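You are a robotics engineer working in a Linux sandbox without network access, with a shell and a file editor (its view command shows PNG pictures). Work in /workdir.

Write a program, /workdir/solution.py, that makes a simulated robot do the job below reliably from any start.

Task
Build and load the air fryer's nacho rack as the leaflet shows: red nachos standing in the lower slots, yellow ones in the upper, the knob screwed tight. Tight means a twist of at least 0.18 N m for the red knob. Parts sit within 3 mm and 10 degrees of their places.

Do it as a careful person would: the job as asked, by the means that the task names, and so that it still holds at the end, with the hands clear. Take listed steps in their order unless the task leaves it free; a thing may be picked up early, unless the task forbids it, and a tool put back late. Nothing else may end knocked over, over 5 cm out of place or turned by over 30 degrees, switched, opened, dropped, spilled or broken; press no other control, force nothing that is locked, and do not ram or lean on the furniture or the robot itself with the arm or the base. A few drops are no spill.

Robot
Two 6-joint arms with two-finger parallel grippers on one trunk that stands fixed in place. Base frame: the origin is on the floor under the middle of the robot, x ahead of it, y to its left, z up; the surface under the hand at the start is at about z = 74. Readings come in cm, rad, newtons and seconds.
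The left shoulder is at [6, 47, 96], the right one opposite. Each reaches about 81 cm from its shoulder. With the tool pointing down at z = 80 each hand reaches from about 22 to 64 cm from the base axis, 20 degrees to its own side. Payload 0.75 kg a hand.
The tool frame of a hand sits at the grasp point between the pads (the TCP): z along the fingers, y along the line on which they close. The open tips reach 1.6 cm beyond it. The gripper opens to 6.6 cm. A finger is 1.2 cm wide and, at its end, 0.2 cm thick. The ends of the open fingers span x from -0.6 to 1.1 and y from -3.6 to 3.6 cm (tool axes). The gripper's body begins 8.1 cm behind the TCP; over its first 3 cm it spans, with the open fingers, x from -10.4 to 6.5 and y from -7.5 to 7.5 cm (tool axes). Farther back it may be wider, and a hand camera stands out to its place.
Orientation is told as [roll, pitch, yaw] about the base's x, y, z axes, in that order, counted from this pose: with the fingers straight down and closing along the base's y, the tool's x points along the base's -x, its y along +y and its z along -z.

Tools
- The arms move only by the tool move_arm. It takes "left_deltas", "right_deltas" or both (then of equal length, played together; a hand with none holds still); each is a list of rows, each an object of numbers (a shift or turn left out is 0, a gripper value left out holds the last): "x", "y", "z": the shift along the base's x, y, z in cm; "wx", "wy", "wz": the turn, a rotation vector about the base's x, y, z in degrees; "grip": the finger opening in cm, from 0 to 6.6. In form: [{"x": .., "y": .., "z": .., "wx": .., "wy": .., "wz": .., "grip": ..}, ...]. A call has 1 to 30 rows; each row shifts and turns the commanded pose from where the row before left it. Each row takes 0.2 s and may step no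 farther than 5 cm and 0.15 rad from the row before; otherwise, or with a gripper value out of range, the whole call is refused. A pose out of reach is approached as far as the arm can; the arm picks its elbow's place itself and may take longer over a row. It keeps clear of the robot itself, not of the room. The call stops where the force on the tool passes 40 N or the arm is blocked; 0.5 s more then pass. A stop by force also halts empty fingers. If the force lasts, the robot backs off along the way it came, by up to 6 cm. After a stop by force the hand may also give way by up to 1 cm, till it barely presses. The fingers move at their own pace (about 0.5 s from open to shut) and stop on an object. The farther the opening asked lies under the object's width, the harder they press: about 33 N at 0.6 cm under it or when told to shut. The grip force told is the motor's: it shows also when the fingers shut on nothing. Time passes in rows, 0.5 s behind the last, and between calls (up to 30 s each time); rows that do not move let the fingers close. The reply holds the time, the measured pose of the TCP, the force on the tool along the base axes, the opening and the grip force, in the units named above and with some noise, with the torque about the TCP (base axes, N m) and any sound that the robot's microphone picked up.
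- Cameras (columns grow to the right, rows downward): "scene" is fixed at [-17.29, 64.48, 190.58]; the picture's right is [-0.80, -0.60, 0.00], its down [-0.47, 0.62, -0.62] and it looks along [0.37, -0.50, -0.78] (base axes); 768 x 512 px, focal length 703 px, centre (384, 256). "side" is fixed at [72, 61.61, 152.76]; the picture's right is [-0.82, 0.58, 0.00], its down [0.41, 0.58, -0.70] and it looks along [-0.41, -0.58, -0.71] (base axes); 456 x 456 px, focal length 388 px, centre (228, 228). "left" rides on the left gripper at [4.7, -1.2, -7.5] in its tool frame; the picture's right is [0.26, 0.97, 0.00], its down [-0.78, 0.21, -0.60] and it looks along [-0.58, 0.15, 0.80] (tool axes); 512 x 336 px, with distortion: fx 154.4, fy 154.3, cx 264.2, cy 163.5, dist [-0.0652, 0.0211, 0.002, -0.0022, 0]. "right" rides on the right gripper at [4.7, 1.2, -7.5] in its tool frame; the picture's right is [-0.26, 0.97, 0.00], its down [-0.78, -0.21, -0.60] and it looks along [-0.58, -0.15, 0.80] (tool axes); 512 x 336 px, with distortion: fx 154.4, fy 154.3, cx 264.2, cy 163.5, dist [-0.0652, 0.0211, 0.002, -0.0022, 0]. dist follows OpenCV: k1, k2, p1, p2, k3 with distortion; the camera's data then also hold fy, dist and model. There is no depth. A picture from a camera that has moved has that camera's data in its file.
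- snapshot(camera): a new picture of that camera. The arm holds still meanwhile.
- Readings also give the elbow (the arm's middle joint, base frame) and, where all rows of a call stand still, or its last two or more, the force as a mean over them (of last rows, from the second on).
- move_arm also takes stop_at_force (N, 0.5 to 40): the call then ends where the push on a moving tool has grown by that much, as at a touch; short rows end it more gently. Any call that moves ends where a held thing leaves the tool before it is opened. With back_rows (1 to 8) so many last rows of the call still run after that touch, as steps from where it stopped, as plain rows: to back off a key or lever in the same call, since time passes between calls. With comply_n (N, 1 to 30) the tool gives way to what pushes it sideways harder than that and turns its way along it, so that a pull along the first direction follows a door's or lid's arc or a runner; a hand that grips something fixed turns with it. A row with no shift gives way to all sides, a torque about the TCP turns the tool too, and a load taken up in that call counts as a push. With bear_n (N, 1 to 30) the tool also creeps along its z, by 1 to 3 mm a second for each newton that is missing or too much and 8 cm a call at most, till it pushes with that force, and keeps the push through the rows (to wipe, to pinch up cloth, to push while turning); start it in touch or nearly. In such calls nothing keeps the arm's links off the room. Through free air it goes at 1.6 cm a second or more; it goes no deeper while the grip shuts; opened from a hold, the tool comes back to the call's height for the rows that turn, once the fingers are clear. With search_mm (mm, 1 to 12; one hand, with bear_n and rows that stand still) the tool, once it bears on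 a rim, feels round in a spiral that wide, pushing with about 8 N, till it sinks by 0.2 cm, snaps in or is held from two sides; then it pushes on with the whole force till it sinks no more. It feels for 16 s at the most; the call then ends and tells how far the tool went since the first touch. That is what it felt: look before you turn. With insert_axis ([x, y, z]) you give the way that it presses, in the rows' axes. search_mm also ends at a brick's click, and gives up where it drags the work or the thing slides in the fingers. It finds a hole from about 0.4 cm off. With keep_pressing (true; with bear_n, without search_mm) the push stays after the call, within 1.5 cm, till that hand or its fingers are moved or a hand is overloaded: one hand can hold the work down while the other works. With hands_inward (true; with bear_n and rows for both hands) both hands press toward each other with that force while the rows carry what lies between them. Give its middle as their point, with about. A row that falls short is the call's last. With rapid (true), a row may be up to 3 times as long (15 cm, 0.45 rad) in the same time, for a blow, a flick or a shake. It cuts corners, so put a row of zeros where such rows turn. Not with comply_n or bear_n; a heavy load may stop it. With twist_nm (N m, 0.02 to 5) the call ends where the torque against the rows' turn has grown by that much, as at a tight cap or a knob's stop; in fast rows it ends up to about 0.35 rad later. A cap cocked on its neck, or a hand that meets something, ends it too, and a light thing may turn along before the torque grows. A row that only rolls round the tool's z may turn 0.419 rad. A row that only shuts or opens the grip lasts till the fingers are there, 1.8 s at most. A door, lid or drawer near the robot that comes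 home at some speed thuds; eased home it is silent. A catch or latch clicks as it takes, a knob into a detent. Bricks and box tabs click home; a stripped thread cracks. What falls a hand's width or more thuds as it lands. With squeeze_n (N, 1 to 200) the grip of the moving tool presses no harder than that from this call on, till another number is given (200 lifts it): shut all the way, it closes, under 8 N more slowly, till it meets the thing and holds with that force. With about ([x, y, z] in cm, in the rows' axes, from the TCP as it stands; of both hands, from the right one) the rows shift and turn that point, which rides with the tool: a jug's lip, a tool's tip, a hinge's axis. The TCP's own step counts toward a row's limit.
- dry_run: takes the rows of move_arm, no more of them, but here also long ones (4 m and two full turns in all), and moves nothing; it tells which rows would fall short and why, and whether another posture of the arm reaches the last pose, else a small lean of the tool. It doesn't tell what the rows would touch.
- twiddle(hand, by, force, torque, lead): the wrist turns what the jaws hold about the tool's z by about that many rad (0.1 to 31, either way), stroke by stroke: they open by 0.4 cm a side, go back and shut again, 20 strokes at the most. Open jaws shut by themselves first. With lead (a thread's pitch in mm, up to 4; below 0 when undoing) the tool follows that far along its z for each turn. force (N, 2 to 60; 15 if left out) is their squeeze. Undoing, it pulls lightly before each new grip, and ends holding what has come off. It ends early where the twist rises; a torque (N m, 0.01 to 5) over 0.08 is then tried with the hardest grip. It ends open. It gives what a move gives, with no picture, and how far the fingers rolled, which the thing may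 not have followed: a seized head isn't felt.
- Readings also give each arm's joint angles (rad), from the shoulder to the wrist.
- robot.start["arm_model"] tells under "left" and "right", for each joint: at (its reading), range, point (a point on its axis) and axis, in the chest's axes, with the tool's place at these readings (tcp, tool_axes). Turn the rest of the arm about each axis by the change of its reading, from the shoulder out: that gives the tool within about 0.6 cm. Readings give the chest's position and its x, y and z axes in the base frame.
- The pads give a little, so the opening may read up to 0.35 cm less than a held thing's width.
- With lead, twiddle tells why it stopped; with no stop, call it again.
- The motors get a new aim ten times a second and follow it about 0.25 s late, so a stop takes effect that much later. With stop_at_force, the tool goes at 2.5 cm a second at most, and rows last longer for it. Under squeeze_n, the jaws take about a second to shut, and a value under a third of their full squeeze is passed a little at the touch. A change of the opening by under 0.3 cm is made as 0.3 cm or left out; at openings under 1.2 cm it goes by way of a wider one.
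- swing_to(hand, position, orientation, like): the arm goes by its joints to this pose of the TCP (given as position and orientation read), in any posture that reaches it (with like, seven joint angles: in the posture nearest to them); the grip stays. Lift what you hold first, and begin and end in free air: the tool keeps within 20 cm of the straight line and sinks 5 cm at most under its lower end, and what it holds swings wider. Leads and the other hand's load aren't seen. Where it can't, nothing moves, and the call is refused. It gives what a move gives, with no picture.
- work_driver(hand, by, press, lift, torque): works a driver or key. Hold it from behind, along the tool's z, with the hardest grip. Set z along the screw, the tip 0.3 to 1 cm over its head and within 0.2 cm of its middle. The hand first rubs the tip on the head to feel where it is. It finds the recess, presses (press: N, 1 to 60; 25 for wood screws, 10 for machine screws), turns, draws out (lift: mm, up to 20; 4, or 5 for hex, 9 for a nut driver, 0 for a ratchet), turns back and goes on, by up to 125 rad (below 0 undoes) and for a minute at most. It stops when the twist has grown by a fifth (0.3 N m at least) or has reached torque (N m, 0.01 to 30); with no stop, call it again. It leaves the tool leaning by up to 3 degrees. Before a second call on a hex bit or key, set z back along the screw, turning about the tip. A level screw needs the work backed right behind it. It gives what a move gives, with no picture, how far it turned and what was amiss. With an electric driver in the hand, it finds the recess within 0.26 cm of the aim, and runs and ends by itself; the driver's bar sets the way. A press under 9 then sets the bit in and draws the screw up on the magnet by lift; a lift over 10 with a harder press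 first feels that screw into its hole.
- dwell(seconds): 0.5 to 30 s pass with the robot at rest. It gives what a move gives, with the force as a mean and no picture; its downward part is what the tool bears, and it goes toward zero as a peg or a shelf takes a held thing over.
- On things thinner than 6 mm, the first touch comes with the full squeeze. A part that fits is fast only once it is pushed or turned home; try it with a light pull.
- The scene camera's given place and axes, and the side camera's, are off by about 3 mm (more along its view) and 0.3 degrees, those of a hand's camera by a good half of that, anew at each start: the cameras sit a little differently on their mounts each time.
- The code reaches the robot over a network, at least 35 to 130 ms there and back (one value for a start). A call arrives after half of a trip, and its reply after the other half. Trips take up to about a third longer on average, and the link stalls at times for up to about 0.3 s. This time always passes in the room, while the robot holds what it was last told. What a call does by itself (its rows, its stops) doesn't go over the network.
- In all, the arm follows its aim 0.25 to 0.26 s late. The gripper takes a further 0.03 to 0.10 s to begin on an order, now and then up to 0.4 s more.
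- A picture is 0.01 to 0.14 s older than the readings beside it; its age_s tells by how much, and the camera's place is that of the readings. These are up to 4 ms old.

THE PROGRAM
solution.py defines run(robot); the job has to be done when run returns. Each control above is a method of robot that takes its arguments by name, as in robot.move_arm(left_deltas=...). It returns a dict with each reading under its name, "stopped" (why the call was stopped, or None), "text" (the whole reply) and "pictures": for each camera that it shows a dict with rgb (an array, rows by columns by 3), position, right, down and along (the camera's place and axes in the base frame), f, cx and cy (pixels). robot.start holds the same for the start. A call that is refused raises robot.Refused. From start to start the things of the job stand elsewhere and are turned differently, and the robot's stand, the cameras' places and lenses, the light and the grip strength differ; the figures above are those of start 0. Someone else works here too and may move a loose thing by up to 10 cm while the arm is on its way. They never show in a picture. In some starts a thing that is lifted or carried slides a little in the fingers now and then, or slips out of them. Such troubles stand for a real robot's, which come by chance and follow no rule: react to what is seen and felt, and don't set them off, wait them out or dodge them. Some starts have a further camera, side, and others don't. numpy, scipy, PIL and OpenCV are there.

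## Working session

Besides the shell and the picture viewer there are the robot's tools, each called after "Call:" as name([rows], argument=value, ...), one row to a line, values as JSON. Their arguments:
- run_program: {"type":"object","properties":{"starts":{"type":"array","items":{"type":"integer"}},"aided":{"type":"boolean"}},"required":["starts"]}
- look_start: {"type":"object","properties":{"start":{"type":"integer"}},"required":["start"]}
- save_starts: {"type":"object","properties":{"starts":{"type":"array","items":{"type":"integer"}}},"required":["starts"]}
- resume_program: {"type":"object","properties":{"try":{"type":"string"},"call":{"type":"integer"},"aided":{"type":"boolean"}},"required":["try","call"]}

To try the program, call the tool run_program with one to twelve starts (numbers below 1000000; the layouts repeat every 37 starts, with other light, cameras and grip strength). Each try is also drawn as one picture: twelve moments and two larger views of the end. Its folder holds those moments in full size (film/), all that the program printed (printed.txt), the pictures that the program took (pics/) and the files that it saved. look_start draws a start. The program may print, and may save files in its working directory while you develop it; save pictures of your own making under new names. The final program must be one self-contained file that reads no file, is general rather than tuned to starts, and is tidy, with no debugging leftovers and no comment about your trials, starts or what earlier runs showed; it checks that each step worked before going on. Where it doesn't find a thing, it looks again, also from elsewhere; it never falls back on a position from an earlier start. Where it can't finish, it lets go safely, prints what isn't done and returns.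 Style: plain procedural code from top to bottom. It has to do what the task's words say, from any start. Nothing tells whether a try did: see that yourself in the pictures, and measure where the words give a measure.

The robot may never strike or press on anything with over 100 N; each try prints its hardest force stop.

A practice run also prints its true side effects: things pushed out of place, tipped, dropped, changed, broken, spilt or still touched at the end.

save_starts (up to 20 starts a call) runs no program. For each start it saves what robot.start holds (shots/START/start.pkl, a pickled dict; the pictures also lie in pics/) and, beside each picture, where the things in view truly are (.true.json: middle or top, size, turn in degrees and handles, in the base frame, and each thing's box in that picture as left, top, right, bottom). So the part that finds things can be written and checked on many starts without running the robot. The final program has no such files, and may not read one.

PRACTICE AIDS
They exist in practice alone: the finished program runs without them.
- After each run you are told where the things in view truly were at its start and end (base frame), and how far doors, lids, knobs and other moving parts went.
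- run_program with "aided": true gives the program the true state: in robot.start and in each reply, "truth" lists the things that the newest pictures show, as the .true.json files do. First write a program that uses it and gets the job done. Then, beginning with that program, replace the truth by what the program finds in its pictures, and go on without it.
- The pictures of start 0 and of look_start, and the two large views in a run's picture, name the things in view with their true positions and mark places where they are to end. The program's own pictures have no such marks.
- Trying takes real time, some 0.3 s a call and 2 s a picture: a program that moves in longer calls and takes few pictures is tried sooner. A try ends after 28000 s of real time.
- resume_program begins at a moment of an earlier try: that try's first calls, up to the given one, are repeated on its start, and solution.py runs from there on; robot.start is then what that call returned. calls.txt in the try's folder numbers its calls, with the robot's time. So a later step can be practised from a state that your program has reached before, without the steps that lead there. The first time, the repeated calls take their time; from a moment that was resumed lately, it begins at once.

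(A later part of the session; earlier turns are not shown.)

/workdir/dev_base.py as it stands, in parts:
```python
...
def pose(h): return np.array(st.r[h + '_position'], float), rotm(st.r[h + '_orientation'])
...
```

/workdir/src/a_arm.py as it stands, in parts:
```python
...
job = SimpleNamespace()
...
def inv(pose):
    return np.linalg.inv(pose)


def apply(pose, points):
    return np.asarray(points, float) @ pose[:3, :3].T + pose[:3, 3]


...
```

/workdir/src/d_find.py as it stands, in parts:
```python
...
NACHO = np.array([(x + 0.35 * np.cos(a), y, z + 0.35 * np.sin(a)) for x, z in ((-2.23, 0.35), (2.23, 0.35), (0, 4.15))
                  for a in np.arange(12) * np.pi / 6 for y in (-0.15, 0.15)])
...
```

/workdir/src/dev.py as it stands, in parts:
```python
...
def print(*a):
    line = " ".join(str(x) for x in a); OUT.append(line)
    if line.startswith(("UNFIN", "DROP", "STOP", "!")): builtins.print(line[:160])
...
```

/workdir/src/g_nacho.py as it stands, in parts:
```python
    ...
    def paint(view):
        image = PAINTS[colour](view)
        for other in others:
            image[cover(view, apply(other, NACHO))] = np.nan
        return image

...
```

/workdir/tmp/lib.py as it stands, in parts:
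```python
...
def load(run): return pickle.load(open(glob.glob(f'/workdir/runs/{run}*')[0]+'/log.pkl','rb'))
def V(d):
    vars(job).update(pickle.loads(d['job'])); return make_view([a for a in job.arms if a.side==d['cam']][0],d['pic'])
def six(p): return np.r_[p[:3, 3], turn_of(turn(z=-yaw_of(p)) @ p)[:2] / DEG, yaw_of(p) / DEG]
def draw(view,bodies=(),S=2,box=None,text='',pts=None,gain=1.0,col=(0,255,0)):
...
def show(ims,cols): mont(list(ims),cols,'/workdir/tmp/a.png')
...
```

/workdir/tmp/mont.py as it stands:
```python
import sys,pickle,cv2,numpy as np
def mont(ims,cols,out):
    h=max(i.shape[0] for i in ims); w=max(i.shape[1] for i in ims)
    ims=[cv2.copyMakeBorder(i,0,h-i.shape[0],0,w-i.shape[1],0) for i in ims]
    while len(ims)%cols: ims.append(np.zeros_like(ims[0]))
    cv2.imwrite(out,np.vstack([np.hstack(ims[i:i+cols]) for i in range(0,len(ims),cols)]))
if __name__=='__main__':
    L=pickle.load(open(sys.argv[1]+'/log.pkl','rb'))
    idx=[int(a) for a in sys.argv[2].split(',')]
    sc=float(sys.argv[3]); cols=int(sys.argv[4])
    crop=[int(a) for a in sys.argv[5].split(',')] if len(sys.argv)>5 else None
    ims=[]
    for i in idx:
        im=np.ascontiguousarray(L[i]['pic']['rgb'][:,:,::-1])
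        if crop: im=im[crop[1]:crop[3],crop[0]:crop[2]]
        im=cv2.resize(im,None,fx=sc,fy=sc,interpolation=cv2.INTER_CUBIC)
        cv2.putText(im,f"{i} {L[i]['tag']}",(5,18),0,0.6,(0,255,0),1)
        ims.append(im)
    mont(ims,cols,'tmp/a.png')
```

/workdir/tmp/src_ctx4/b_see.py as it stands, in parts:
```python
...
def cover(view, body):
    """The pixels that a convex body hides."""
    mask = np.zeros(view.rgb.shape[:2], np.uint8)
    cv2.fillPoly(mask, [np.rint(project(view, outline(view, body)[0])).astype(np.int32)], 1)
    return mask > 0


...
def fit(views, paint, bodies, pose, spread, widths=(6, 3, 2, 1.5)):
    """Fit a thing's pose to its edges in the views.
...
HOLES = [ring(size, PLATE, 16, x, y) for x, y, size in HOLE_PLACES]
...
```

```bash
cd /workdir && cat src/b_see.py; cat tmp/sm.sh tmp/ts.py tmp/lib.py tmp/full.py
```

```text
# ---------------------------------------------------------------- pictures

UNSEEN, BLUE, WOOD, RED, DARK, GREY = range(6)
CELL = 0.4
TABLE_COLOUR = np.array([128.0, 147.0, 168.0])
FINGER = np.array([(x, y, z) for x, z, thick in ((0.75, 1.7, 0.4), (-0.7, 1.7, 0.4), (1.1, -0.5, 1.2), (1.7, -3.0, 3.4),
                                                  (2.2, -6.0, 3.6), (-2.2, -6.5, 3.6)) for y in (-0.03, thick)])


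def camera_pose(picture):
    pose = shift(*picture["position"])
    pose[:3, :3] = Rotation.from_matrix(np.array([picture[k] for k in ("right", "down", "along")]).T).as_matrix()
    return pose


def project(view, points):
    local = apply(inv(view.pose), points)
    depth = np.maximum(local[..., 2], 0.05)
    x, y = np.clip(local[..., 0] / depth, -3, 3), np.clip(local[..., 1] / depth, -3, 3)
    k1, k2, p1, p2, k3 = view.dist
    r = x * x + y * y
    g = 1 + r * (k1 + r * (k2 + r * k3))
    x, y = x * g + 2 * p1 * x * y + p2 * (r + 2 * x * x), y * g + p1 * (r + 2 * y * y) + 2 * p2 * x * y
    return np.stack([x, y], -1) * view.focal + view.centre


def outline(view, body, spacing=2.5):
    """Points round the silhouette of a convex body, and the silhouette's direction at each."""
    local = apply(inv(view.pose), body)
    flat = local[:, :2] / np.maximum(local[:, 2:], 0.05)
    corners = body[cv2.convexHull(flat.astype(np.float32), returnPoints=False).ravel()]
    sides = np.roll(corners, -1, 0) - corners
    pixels = project(view, corners)
    run = np.r_[0, np.cumsum(np.linalg.norm(np.roll(pixels, -1, 0) - pixels, axis=1) + 1e-9)]
    count = int(np.clip(run[-1] / spacing, 20, 240))
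    at = np.interp((np.arange(count) + 0.5) / count * run[-1], run, np.arange(len(run)))
    k = at.astype(int)
    return corners[k] + sides[k] * (at - k)[:, None], sides[k] / np.linalg.norm(sides[k], axis=1)[:, None]


def cover(view, body):
    """The pixels that a convex body hides."""
    mask = np.zeros(view.rgb.shape[:2], np.uint8)
    cv2.fillPoly(mask, [np.rint(project(view, outline(view, body)[0])).astype(np.int32)], 1)
    return mask > 0


def grow(mask, cells):
    size = 2 * cells + 1
    return cv2.dilate(mask.astype(np.uint8), cv2.getStructuringElement(cv2.MORPH_ELLIPSE, (size, size))) > 0


def table_tint(picture):
    """The gains that give the table, the bluest large thing in the picture, its usual colour."""
    rgb = cv2.GaussianBlur(np.asarray(picture["rgb"], np.float32), (0, 0), 2).reshape(-1, 3)
    rgb = rgb[rgb[:, 1] > 85]
    blueness = np.log(rgb[:, 2] + 1) - np.log(rgb[:, 0] + 1)
    return TABLE_COLOUR / np.median(rgb[blueness > np.percentile(blueness, 96) - 0.1], 0)


def make_view(arm, picture):
    """A picture of a hand's camera, with balanced colours and the camera's true pose."""
    rgb = np.asarray(picture["rgb"])
    view = SimpleNamespace(rgb=(rgb * arm.tint).astype(np.float32), dist=picture.get("dist", np.zeros(5)),
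                           focal=np.array([picture["f"], picture.get("fy", picture["f"])]),
                           centre=np.array([picture["cx"], picture["cy"]]) - 0.5,
                           q=inverse(arm, camera_pose(picture) @ inv(arm.mount)))
    view.tool = forward(arm, view.q + arm.offsets)
    view.pose = view.tool @ arm.lens
    fingers = [cover(view, apply(view.tool, (FINGER + (0, arm.opening / 2, 0)) * (1, side, 1))) for side in (-1, 1)]
    view.clear = ~grow(fingers[0] | fingers[1], 2)
    return view


def look(arm):
    return make_view(arm, job.robot.snapshot(camera=arm.side)["pictures"][arm.side])


def labels(view):
    """The kind of colour of each pixel."""
    r, g, b = np.moveaxis(cv2.GaussianBlur(view.rgb, (0, 0), 0.7), 2, 0)
    warm = r - b > 12 + 0.2 * r
    return np.select([~view.clear, warm & (r > 1.75 * g), warm, g < 80, b - r > 8 + 0.09 * g, g < 95],
                     [UNSEEN, RED, WOOD, DARK, BLUE, DARK], GREY).astype(np.uint8)


def sample(view, image, points):
    """The image's values at points of the room; NaN where the camera does not see them."""
    pixels = project(view, points).astype(np.float32)
    values = cv2.remap(np.where(view.clear, image, np.nan).astype(np.float32), pixels[..., 0], pixels[..., 1],
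                       cv2.INTER_LINEAR, borderValue=np.nan)
    return np.where(apply(inv(view.pose), points)[..., 2] > 0.5, values, np.nan)


def grid(middle, half, cell, z):
    steps = np.arange(-round(half / cell), round(half / cell) + 1) * cell
    return np.stack(np.broadcast_arrays(middle[0] + steps[:, None], middle[1] + steps, z), -1)


def find_edges(view, image, bodies, width):
    """Where the image rises most steeply on the way out of each body, near its silhouette."""
    points, along = map(np.concatenate, zip(*[outline(view, body) for body in bodies]))
    pixels = project(view, points)
    normals = (project(view, points + 0.01 * along) - pixels)[:, ::-1] * (1, -1)
    normals /= np.linalg.norm(normals, axis=1)[:, None] + 1e-12
    steps = np.arange(-width - 1.5, width + 1.51, 0.25)
    probes = pixels[:, None] + normals[:, None] * steps[:, None]
    profile = map_coordinates(image, [probes[..., 1], probes[..., 0]], order=1, cval=np.nan)
    seen = np.isfinite(profile).all(1)
    rise = np.nan_to_num(profile[:, 8:] - profile[:, :-8])
    steps = steps[4:-4]
    k = 2 + (rise * np.exp(-0.3 * (steps / width) ** 2))[:, 2:-2].argmax(1)
    before, peak, after = (rise[np.arange(len(k)), k + d] for d in (-2, 0, 2))
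    found = seen & (peak > 7) & (peak >= np.maximum(before, after))
    offset = steps[k] + 0.25 * (before - after) / np.minimum(before - 2 * peak + after, -1e-6)
    return points[found], (pixels + normals * offset[:, None])[found], normals[found], seen.sum()


def fit(views, paint, bodies, pose, spread, widths=(6, 3, 2, 1.5)):
    """Fit a thing's pose to its edges in the views.

    paint(view) gives an image that is lower inside the bodies than outside, NaN where it must not
    be used. spread says how far the pose may be off, along and about the thing's own axes.
    Returns the pose, the share of the visible outline that lies on edges, and how many points do.
    """
    images = [np.where(view.clear, gaussian_filter(paint(view), 0.6), np.nan) for view in views]
    spread, change = np.array(spread, float), np.zeros(6)
    for width in widths:
        now = pose @ nudge(change * spread)
        edges = [find_edges(view, image, [apply(now, body) for body in bodies], width)
                 for view, image in zip(views, images)]

        def misses(x):
            moved = pose @ nudge(x * spread) @ inv(now)
            return np.concatenate([((project(view, apply(moved, points)) - pixels) * normals).sum(1)
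                                   for view, (points, pixels, normals, _) in zip(views, edges)])

        for _ in range(5):
            miss = misses(change)
            slope = np.array([misses(change + 1e-4 * e) - miss for e in np.eye(6)]).T / 1e-4
            weight = 1 / (1 + (miss / (0.25 * width)) ** 2) / (0.5 * width) ** 2
            change -= np.linalg.solve(slope.T * weight @ slope + np.eye(6), slope.T @ (weight * miss) + change)
    good = int((abs(misses(change)) < 0.7).sum())
    return pose @ nudge(change * spread), good / max(sum(edge[3] for edge in edges), 1), good


def ring(radius, z, count=40, x=0.0, y=0.0):
    angles = np.arange(count) * 2 * np.pi / count
    return np.c_[x + radius * np.cos(angles), y + radius * np.sin(angles), np.full(count, z)]


def top_view(views, middle, half, z):
    """Colour kinds on a level plane, each cell taken from the camera most nearly above it."""
    points = grid(middle, half, CELL, z)
    kinds, nearest = np.zeros(points.shape[:2], np.uint8), np.full(points.shape[:2], np.inf)
    for view in views:
        pixels = project(view, points).astype(np.float32)
        seen = cv2.remap(labels(view), pixels[..., 0], pixels[..., 1], cv2.INTER_NEAREST)
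        distance = apart(points.T, view.pose[:3, 3]).T
        better = (seen != UNSEEN) & (distance < nearest) & (apply(inv(view.pose), points)[..., 2] > 0.5)
        kinds[better], nearest[better] = seen[better], distance[better]
    return points, kinds


def stand_out(kinds, wanted, outside):
    """For each cell, how well a shape there has the wanted colours and bare table round it.

    outside holds the distance from the shape's rim for the cells round its middle, below 0 within it.
    """
    means = []
    for part, mask in ((outside < 0, np.isin(kinds, wanted)), ((outside > 0.3) & (outside < 2), kinds > BLUE)):
        kernel = (part / part.sum()).astype(np.float32)
        share, total = (cv2.filter2D(m.astype(np.float32), -1, kernel, borderType=cv2.BORDER_CONSTANT)
                        for m in (kinds != UNSEEN, mask))
        means.append(np.where(share > 0.35, total / np.maximum(share, 0.35), np.nan))
    return np.nan_to_num(means[0] - 0.7 * means[1])


def find_discs(views, colour, radius, z, near, within):
    """The places near a point where a disc of that colour stands out from the table, best first."""
    points, kinds = top_view(views, near, within + radius + 2, z)
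    score = stand_out(kinds, [colour], np.hypot(*grid((0, 0), radius + 2, CELL, 0).T[:2]) - radius)
    score *= apart(points.T, near).T <= within
    found = []
    while score.max() > 0.33 and len(found) < 6:
        found.append(points[np.unravel_index(score.argmax(), score.shape)])
        score *= apart(points.T, found[-1]).T > radius + 2
    return found


# ---------------------------------------------------------------- the racks

PLATE = 0.27
HOLE_PLACES = [(r * np.cos(a), r * np.sin(a), size) for r, size in ((6.8, 0.733), (4.8, 0.575))
               for a in (22.5 + 45 * np.arange(8)) * DEG]
HOLES = [ring(size, PLATE, 16, x, y) for x, y, size in HOLE_PLACES]


def rack_paint(view):
    return view.rgb[..., 0]


def match_holes(view, pose, within, degrees=22.5):
    """The shift and turn in its plane that best lay a rack's holes on dark spots."""
    cell = 0.15
    points = grid((0, 0), within + 7.5, cell, PLATE)
    image = sample(view, np.log(rack_paint(view) + 20), apply(pose, points))
    seen = np.isfinite(image)

    def blur(size):
        return gaussian_filter(np.nan_to_num(image), size / cell) / (gaussian_filter(seen * 1.0, size / cell) + 1e-6)

    spots = np.clip(blur(0.75) - blur(0.3), -0.1, 0.1) * seen
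    middle, span = len(points) // 2, int(within / cell)
    best = (-np.inf, pose)
    for yaw in np.arange(-degrees, degrees, 1.5) * DEG:
        cells = middle + np.rint(apply(turn(z=yaw), HOLE_PLACES)[:, :2] / cell).astype(int)
        score = sum(spots[i - span:i + span + 1, j - span:j + span + 1] for i, j in cells)
        i, j = np.unravel_index(score.argmax(), score.shape)
        if score[i, j] > best[0]:
            best = score[i, j], pose @ placed((i - span) * cell, (j - span) * cell, 0, yaw)
    return best[1]


def see_rack_freely(view, near):
    """A rack on the table as a camera of unknown tilt sees it, or None."""
    for middle in find_discs([view], GREY, 8.4, job.table + 0.5, near, 13)[:2]:
        guess = match_holes(view, shift(middle[0], middle[1], job.table), 1.2)
        for yaw in (0, 22.5 * DEG):
            pose, share, count = fit([view], rack_paint, HOLES, guess @ turn(z=yaw), (1, 1, 1, 0.08, 0.08, 0.05),
                                     (4, 3, 2, 1.5))
            if share > 0.55 and count > 50:
                return pose
    return None


def solve_calibration(arm, sights):
    """Fit the joints' offsets and the camera's seat so that all views show the rack in one place."""
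    last = forward(arm, sights[-1][0] + arm.offsets) @ arm.lens @ sights[-1][1]
    doubt = np.r_[0.012, 0.015, 0.015, 0.06, 0.06, 0.06, [0.15] * 3, [0.004] * 3, 5, 5, 0.1, 1]

    def rack(x):
        return placed(last[0, 3] + x[12], last[1, 3] + x[13], job.table + x[14], yaw_of(last) + x[15])

    def errors(x):
        rows = np.array([gap(rack(x), forward(arm, q + x[:6]) @ arm.mount @ nudge(x[6:12]) @ seen)
                         for q, seen in sights])
        rows[:, 5] = wrap(rows[:, 5], 45 * DEG)
        return rows / (0.04, 0.04, 0.05, 0.004, 0.004, 0.002)

    x = doubt * least_squares(lambda u: np.r_[errors(u * doubt).ravel(), u], np.r_[arm.offsets, [0] * 10] / doubt,
                              loss="soft_l1", f_scale=2).x
    arm.offsets, arm.lens = x[:6], arm.mount @ nudge(x[6:12])
    return rack(x), abs(errors(x)).max()


#!/bin/bash
# sm.sh RUN [pattern]
for d in /workdir/runs/$1*; do echo "== $(basename $d)"; grep -E "${2:-^(inspect|tighten|knob over|MISS|NOT IN|wiggle|DROP|UNFIN|POSTURE|!|carry|stand off|Not done|Trace)}" $d/out.txt | cut -c1-170; done
import sys,pickle,glob,numpy as np
from types import SimpleNamespace
d=glob.glob(f'/workdir/runs/{sys.argv[1]}*start{sys.argv[2]}')[0]
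L=pickle.load(open(d+'/log.pkl','rb')); last=None; a=int(sys.argv[3]) if len(sys.argv)>3 else 0; b=int(sys.argv[4]) if len(sys.argv)>4 else 9999
for e in L:
    T=e['truth']; T=T['things'] if isinstance(T,dict) else T
    if not T or not a<=e['n']<=b: continue
    pan=[t for t in T if 'pan' in t['name']]; R=[t for t in T if 'rack' in t['name'] and pan and np.hypot(*np.subtract(t['centre'],pan[0]['centre'])[:2])<1]
    if not R: continue
    R.sort(key=lambda t:t['centre'][2]); c=R[0]['centre']; out=[np.nan]*8
    for t in T:
        v=np.subtract(t['centre'],c)
        if 'red' in t['name'] and np.hypot(*v[:2])<8 and v[2]<2: out[int(round((np.degrees(np.arctan2(v[1],v[0]))-R[0]['yaw'])/45))%8]=np.hypot(*v[:2])-5.3
    out=np.array(out); rel=[(r['yaw']-pan[0]['yaw']+45)%90-45 for r in R]
    key=(out,rel)
    if last is None or np.nanmax(np.r_[0,abs(out-last[0])])>0.12 or len(rel)!=len(last[1]) or max(abs(np.subtract(rel,last[1])))>1.5 or e is L[-1]:
        print(e['n'],e['tag'][:45].ljust(45),pan[0]['centre'][:2],pan[0]['yaw'],rel,' '.join('%3d'%round(x*100) if x==x else '  .' for x in out)); last=key
import sys,glob,pickle,json; sys.path.insert(0,'/workdir/tmp')
for _f in sorted(glob.glob('/workdir/src/[a-z]_*.py')): exec(compile(open(_f).read(),_f,'exec'))
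from mont import mont
np.set_printoptions(precision=2,suppress=True,linewidth=160)
job.table=74.0; VERBOSE=False
def load(run): return pickle.load(open(glob.glob(f'/workdir/runs/{run}*')[0]+'/log.pkl','rb'))
def V(d):
    vars(job).update(pickle.loads(d['job'])); return make_view([a for a in job.arms if a.side==d['cam']][0],d['pic'])
def six(p): return np.r_[p[:3, 3], turn_of(turn(z=-yaw_of(p)) @ p)[:2] / DEG, yaw_of(p) / DEG]
def draw(view,bodies=(),S=2,box=None,text='',pts=None,gain=1.0,col=(0,255,0)):
    x0,y0,x1,y1=box if box is not None else (0,0,view.rgb.shape[1],view.rgb.shape[0])
    M=np.float32([[S,0,(.5-x0)*S-.5],[0,S,(.5-y0)*S-.5]])
    im=cv2.warpAffine(np.clip(view.rgb[...,::-1]*gain,0,255).astype(np.uint8),M,(int((x1-x0)*S),int((y1-y0)*S)),flags=cv2.INTER_CUBIC)
    P=[outline(view,b,2.0)[0] for b in bodies]+([np.asarray(pts)] if pts is not None else [])
    for p in P:
        for q in (project(view,p)-(x0,y0)+.5)*S-.5:
            if abs(q).max()<5000: cv2.circle(im,(int(round(q[0])),int(round(q[1]))),1 if S>3 else 0,col,-1)
    cv2.putText(im,text,(3,12),0,.45,(0,255,255)); return im
def around(view,p,w,h=None):
    u=project(view,np.asarray(p,float)); h=h or w; return (int(u[0]-w),int(u[1]-h),int(u[0]-w)+2*w,int(u[1]-h)+2*h)
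def show(ims,cols): mont(list(ims),cols,'/workdir/tmp/a.png')
def start_arms(s):
    st=pickle.load(open(f'/workdir/shots/{s}/start.pkl','rb')); job.arms=[new_arm(h,st) for h in ('left','right')]; take(st); return st
def fitdims(views,paint,make,x0,widths=(6,4,3,2,1.5,1.5)):
    x=np.array(x0,float); ims=[np.where(v.clear,gaussian_filter(paint(v),.6),np.nan) for v in views]
    for w in widths:
        E=[find_edges(v,im,make(x),w) for v,im in zip(views,ims)]
        def res(x):
            o=[]
            for v,(P,px,n,_) in zip(views,E):
                if not len(px): continue
                best=np.full(len(px),1e9)
                for b in make(x):
                    C=project(v,outline(v,b,0.5)[0]).astype(np.float32)
                    d=np.array([cv2.pointPolygonTest(C,(float(a),float(c)),True) for a,c in px]); best=np.where(abs(d)<abs(best),d,best)
                o.append(best)
            return np.concatenate(o)
        r=least_squares(res,x,loss='cauchy',f_scale=w/4,diff_step=None,x_scale=1,jac=lambda x:np.array([(res(x+e*.01)-res(x-e*.01))/.02 for e in np.eye(len(x))]).T,max_nfev=8); x=r.x
    return x,np.median(abs(r.fun))
PAL=np.array([(0,0,0),(255,130,40),(60,140,200),(0,0,255),(70,70,70),(220,220,220)],np.uint8)
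def topim(views,mid,half=50,z=75,S=2): return cv2.resize(PAL[top_view(views,mid,half,z)[1][::-1,::-1]],None,fx=S,fy=S,interpolation=0)
def experiment(robot):
    global VERBOSE
    VERBOSE = True
    try: real_run(robot)
    except Exception:
        import traceback; print('! CRASH', DEV.n); print(traceback.format_exc())
```

```bash
cd /workdir && grep -vE '^  (lower|refit|nacho|chroma|slot|set|took)|^nacho' runs/031_start16/out.txt | cut -c1-200 | tail -60; tail -30 runs/031_start16/out.txt | cut -c1-200
```

```text
agree [ -2.89 -17.87]
MARK survey 49 t 84.5
pan route [[62.2, 7.5], [44.6, 8.6]] [54.46 67.72] left
carry riser left 14.4 [ 49.57   2.81  77.47   0.   -14.   -50.  ] [ 41.19  35.88  77.47  -0.   -14.   -10.  ]
carry knob left 0.0 [ 43.66   4.61  77.2    0.     0.   -48.93] [46.23 40.64 77.2   0.    0.   -8.93]
  post [62.42  7.27 74.08  0.    0.    0.  ] 0.2857142857142857 6
slide left [ 61.5    7.91  82.88  -0.   -36.   -30.  ] [  44.92    9.15   82.81   -0.    -36.   -120.  ]
  slid [ 1.1  2.8 -4.   0.7  2.2  0.1] [-15.4   9.3  -2.4] 1.05
pan route [[44.6, 8.5]] [54.51 67.56] left
done: pan
MARK 1 105 t 174.9
  post [ 44.38   8.7   73.83   0.    -0.   -89.59] 0.55 11
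feel -90 0.81
  post [ 44.33   8.69  73.81   0.     0.   -89.51] 0.4 8
  square [np.float64(0.95), np.float64(0.25)]
put rack left 0.9 [ 53.25  28.8   76.68   0.     0.   -40.78] [ 44.46   8.63  77.53   0.     0.   -39.51]
  in hand [ 0.05 -0.03  0.    0.15 -0.28  0.02]
wiggle 145 0.12 [ 0.1 -0.7  6.7 -0.2 -0.2 -0.1] [-9.6  6.2  9.4]
tier [44.48  8.52 75.07  0.05  0.15  5.67]
pan route [[44.5, 8.5]] [54.44 67.54] left
done: lower rack
MARK 2 162 t 238.8
put riser left 0.3 [ 41.2   35.75  77.51   0.     0.   -20.  ] [ 44.45   8.53  80.67   0.     0.   -50.  ]
  in hand [ 0.05  0.02  0.03 -0.34 -0.16 -0.  ]
done: riser
MARK 3 196 t 274.5
stand left [ 64.34  45.42  73.94  -0.01  -0.   -12.1 ] ['red', 'yellow', 'red', 'red', 'yellow', 'yellow', 'red', 'yellow']
excess 11.805284627480425
excess -0.42183778836450614
stand right [ 57.82 -29.73  73.86  -0.01  -0.02   7.16] ['yellow', 'red', 'yellow', 'yellow', 'red', 'red', 'yellow', 'red']
excess 7.97721232330192
excess -0.5578634328867977
inspect 478 3 [0.21 0.11 0.13 0.23 0.12 0.04 0.07 0.11] [-0.07, -0.04, 0.12, 0.18, 0.13, -0.02, -0.07, -0.04]
inspect 535 3 [0.05 0.11 0.1  0.11 0.13 0.03 0.08 0.12] [0.08, -0.14, 0.13, 0.03, 0.17, 0.0, -0.04, -0.08]
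done: red nachos
MARK 4 535 t 732.2
pan route [[44.4, 8.6], [45.0, 3.8]] [58.21 64.08] right
slide left [ 44.33   8.68  82.96  -0.    -8.   -49.51] [ 44.94   3.95  82.99  -0.    -8.   -49.51]
  slid [ 1.5  5.8 -0.5  0.5  0.1  0.4] [-17.9  23.3   5. ] 0.87
pan route [[45.2, 4.2]] [58.11 64.49] right
MISSED 572 0.95 2.46 [ 0.3 -2.5 -3.2 -0.8  0.7 -0.3]
UNFINISHED the pan's post was not found 613
Not done: upper rack, knob, yellow nachos, stands back in place; the pan's post was not found.
  refit rack [45.24  4.69 75.19  0.37  0.17 22.31] 0.71 209
  refit rack [45.18  4.76 75.18  0.06  0.08 22.15] 0.4 110
  refit rack [45.17  4.75 75.18  0.02  0.05 22.14] 0.4 111
  refit rack [45.2   4.72 75.2   0.44  0.21 22.21] 0.7 204
  refit rack [45.18  4.75 75.19  0.21  0.14 22.23] 0.4 110
  refit rack [45.18  4.74 75.19  0.12  0.03 22.18] 0.4 111
  refit rack [45.2   4.71 75.17  0.39  0.03 22.3 ] 0.69 200
  refit rack [45.16  4.74 75.17  0.05 -0.02 22.15] 0.41 113
  refit rack [45.15  4.74 75.17 -0.01 -0.11 22.13] 0.4 110
  refit rack [45.21  4.73 75.18  0.39  0.26 22.34] 0.69 201
  refit rack [45.15  4.72 75.2  -0.    0.09 22.13] 0.39 108
  refit rack [45.15  4.72 75.2  -0.03  0.07 22.11] 0.39 107
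  refit rack [45.22  4.7  75.18  0.43  0.1  22.3 ] 0.7 204
  refit rack [45.16  4.73 75.13  0.09  0.15 22.19] 0.38 106
  refit rack [45.16  4.72 75.13  0.08  0.1  22.17] 0.38 107
  refit rack [45.23  4.72 75.19  0.5  -0.11 22.31] 0.69 204
  refit rack [45.15  4.72 75.19 -0.02  0.02 22.16] 0.39 109
  refit rack [45.15  4.72 75.19 -0.01  0.01 22.16] 0.39 107
  refit rack [45.22  4.71 75.18  0.55 -0.12 22.31] 0.7 206
  refit rack [45.16  4.76 75.19  0.1   0.06 22.18] 0.39 108
  refit rack [45.16  4.76 75.19  0.12  0.02 22.18] 0.38 107
  refit rack [45.21  4.74 75.17  0.48  0.08 22.32] 0.69 200
  refit rack [45.17  4.74 75.15 -0.03  0.16 22.18] 0.4 111
  refit rack [45.17  4.74 75.15 -0.05  0.15 22.19] 0.41 113
  refit rack [45.22  4.71 75.15  0.45  0.02 22.3 ] 0.7 210
  refit rack [45.14  4.73 75.11  0.09  0.14 22.21] 0.41 114
  refit rack [45.14  4.73 75.11  0.11  0.12 22.19] 0.41 113
  refit rack [45.23  4.71 75.16  0.33 -0.02 22.28] 0.71 214
UNFINISHED the pan's post was not found 613
Not done: upper rack, knob, yellow nachos, stands back in place; the pan's post was not found.
```

```bash
cd /workdir && cp -r src tmp/src_ctx5 && cat > tmp/t1.py <<'E'
from lib import *
def masked(paint, bodies):
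    def painter(view):
        image = paint(view).copy()
        for body in bodies:
            image[cover(view, body)] = np.nan
        return image
    return painter
ims=[]
for run in ('031_start16','031_start1','031_start6'):
  L=pickle.load(open(f'/workdir/runs/{run}/log.pkl','rb'))
  for d in L:
    v=V(d)
    if job.tier is None or not any(job.tier.load): continue
    if not any(k in d['tag'] for k in ('look_closely<feel','look_closely<slide','inspect_tier','set_nacho')): continue
    T=job.tier; sp=(1, 1, 0.15, 0.02, 0.02, T.spin)
    p0,s0,c0=fit([v],rack_paint,HOLES,T.pose,sp,(4,3,2,1.5))
    bodies=[apply(T.pose@s,NACHO) for s,c in zip(T.slots,T.load) if c]
    p1,s1,c1=fit([v],masked(rack_paint,bodies),HOLES,T.pose,sp,(4,3,2,1.5))
    if s0<0.6: print(run,d['n'],d['tag'][:30],sum(map(bool,T.load)),round(s0,2),c0,round(s1,2),c1,six(inv(p0)@p1))
    if s0<0.45 and len(ims)<2: ims.append(draw(v,[apply(p1,h) for h in HOLES]+bodies,S=3,box=(110,60,420,300)))
show(ims,2)
E
cd tmp && python3 t1.py
```

```text
031_start16 474 inspect_tier<fill_tier<real_ru 8 0.54 175 0.75 95 [-0.01  0.    0.06 -0.57  0.64 -0.16]
031_start16 476 inspect_tier<fill_tier<real_ru 8 0.57 185 0.86 126 [-0.    0.01 -0.    0.14  0.05  0.04]
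031_start16 478 inspect_tier<fill_tier<real_ru 8 0.52 169 0.78 94 [ 0.    0.01 -0.04  0.03  0.38  0.1 ]
031_start16 531 inspect_tier<fill_tier<real_ru 8 0.5 163 0.72 92 [-0.   -0.02 -0.01 -0.13  0.21  0.01]
031_start16 533 inspect_tier<fill_tier<real_ru 8 0.59 192 0.8 117 [ 0.    0.02  0.01  0.18 -0.04  0.15]
031_start16 535 inspect_tier<fill_tier<real_ru 8 0.55 176 0.76 96 [-0.    0.01  0.05  0.45 -0.45  0.11]
031_start16 557 look_closely<feel_post<put_on_ 8 0.44 121 0.69 68 [ 0.01  0.   -0.01 -0.09 -0.19 -0.1 ]
031_start16 561 look_closely<feel_post<put_on_ 8 0.42 117 0.64 60 [ 0.02  0.    0.    0.24  0.14 -0.03]
031_start16 565 look_closely<feel_post<put_on_ 8 0.46 129 0.71 65 [ 0.01 -0.    0.01  0.11  0.18 -0.02]
031_start16 579 look_closely<feel_post<put_on_ 8 0.4 110 0.64 61 [ 0.02  0.01 -0.02 -0.01 -0.08 -0.1 ]
031_start16 583 look_closely<feel_post<put_on_ 8 0.4 110 0.69 64 [ 0.01  0.   -0.    0.08 -0.19 -0.09]
031_start16 587 look_closely<feel_post<put_on_ 8 0.41 113 0.67 60 [ 0.01  0.   -0.    0.18  0.09 -0.02]
031_start16 591 look_closely<feel_post<put_on_ 8 0.39 108 0.65 61 [ 0.01  0.   -0.01  0.16  0.06  0.  ]
031_start16 595 look_closely<feel_post<put_on_ 8 0.38 106 0.67 60 [0.02 0.   0.   0.24 0.12 0.01]
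031_start16 599 look_closely<feel_post<put_on_ 8 0.39 109 0.66 62 [ 0.01  0.    0.01  0.31 -0.06 -0.04]
031_start16 603 look_closely<feel_post<put_on_ 8 0.39 108 0.68 64 [ 0.02  0.01 -0.02  0.13  0.06 -0.03]
031_start16 607 look_closely<feel_post<put_on_ 8 0.4 111 0.67 63 [ 0.01  0.   -0.01  0.07 -0.09 -0.06]
031_start16 611 look_closely<feel_post<put_on_ 8 0.41 114 0.73 68 [ 0.02  0.01 -0.01  0.19  0.03 -0.04]
031_start1 400 inspect_tier<fill_tier<real_ru 8 0.53 168 0.76 93 [ 0.   -0.    0.   -0.09  0.04 -0.01]
031_start1 402 inspect_tier<fill_tier<real_ru 8 0.56 180 0.86 125 [-0.01  0.   -0.    0.03  0.09  0.03]
031_start1 404 inspect_tier<fill_tier<real_ru 8 0.56 183 0.81 102 [ 0.   -0.   -0.04 -0.38  0.05 -0.06]
031_start1 483 inspect_tier<fill_tier<real_ru 8 0.53 173 0.77 96 [ 0.   -0.   -0.   -0.01 -0.01  0.01]
031_start1 485 inspect_tier<fill_tier<real_ru 8 0.54 176 0.86 130 [-0.   -0.01 -0.02 -0.17  0.22 -0.09]
031_start1 487 inspect_tier<fill_tier<real_ru 8 0.53 173 0.77 95 [-0.01 -0.01 -0.05 -0.6   0.27  0.05]
031_start1 540 inspect_tier<fill_tier<real_ru 8 0.5 160 0.76 91 [-0.    0.01 -0.01  0.19  0.1   0.01]
031_start1 542 inspect_tier<fill_tier<real_ru 8 0.56 183 0.84 124 [-0.   -0.02  0.   -0.12 -0.07 -0.16]
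031_start1 544 inspect_tier<fill_tier<real_ru 8 0.54 174 0.84 107 [-0.01 -0.01 -0.05 -0.6   0.33  0.01]
031_start1 947 inspect_tier<fill_tier<real_ru 8 0.47 151 0.77 113 [-0.01  0.    0.02  0.15 -0.08  0.05]
031_start1 949 inspect_tier<fill_tier<real_ru 8 0.46 149 0.73 96 [ 0.    0.    0.01  0.08 -0.04 -0.06]
031_start1 951 inspect_tier<fill_tier<real_ru 8 0.53 173 0.82 111 [ 0.01 -0.01  0.02  0.   -0.05  0.07]
031_start1 1004 inspect_tier<fill_tier<real_ru 8 0.49 159 0.76 115 [-0.02  0.03 -0.02  0.2   0.35  0.31]
031_start1 1006 inspect_tier<fill_tier<real_ru 8 0.48 157 0.73 95 [ 0.    0.    0.01 -0.    0.12 -0.05]
031_start1 1008 inspect_tier<fill_tier<real_ru 8 0.54 176 0.83 117 [ 0.01 -0.01  0.02  0.05 -0.03  0.05]
031_start6 436 inspect_tier<fill_tier<real_ru 8 0.5 161 0.8 99 [-0.01 -0.01  0.02 -0.39  0.17 -0.13]
031_start6 438 inspect_tier<fill_tier<real_ru 8 0.52 168 0.84 117 [ 0.01 -0.   -0.05  0.02  0.17 -0.01]
031_start6 440 inspect_tier<fill_tier<real_ru 8 0.53 172 0.81 100 [ 0.01  0.    0.01  0.1  -0.29 -0.11]
031_start6 468 inspect_tier<fill_tier<real_ru 8 0.5 161 0.78 97 [-0.01 -0.   -0.02  0.11  0.27 -0.09]
031_start6 470 inspect_tier<fill_tier<real_ru 8 0.56 180 0.83 123 [ 0.    0.   -0.03 -0.04  0.28 -0.  ]
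031_start6 472 inspect_tier<fill_tier<real_ru 8 0.59 192 0.8 97 [ 0.01  0.01  0.02  0.29 -0.22 -0.01]
031_start6 498 inspect_tier<fill_tier<real_ru 8 0.5 163 0.8 97 [-0.   -0.   -0.06  0.47  0.26 -0.04]
031_start6 500 inspect_tier<fill_tier<real_ru 8 0.57 184 0.86 128 [ 0.    0.   -0.03  0.05  0.17  0.02]
031_start6 502 inspect_tier<fill_tier<real_ru 8 0.58 189 0.8 99 [ 0.    0.   -0.02 -0.08  0.01 -0.01]
031_start6 938 inspect_tier<fill_tier<real_ru 8 0.52 169 0.78 98 [ 0.01 -0.01  0.   -0.26 -0.2   0.14]
031_start6 940 inspect_tier<fill_tier<real_ru 8 0.46 149 0.78 113 [-0.01  0.01  0.02  0.08  0.17 -0.05]
031_start6 942 inspect_tier<fill_tier<real_ru 8 0.45 146 0.74 90 [-0.01  0.03 -0.02  0.87  0.22  0.27]
031_start6 997 inspect_tier<fill_tier<real_ru 8 0.49 159 0.76 97 [ 0.   -0.01 -0.01 -0.31 -0.21  0.15]
031_start6 999 inspect_tier<fill_tier<real_ru 8 0.48 156 0.75 103 [-0.02  0.01 -0.    0.24  0.51 -0.15]
031_start6 1001 inspect_tier<fill_tier<real_ru 8 0.45 145 0.75 92 [-0.    0.04  0.    0.85  0.06  0.34]
```

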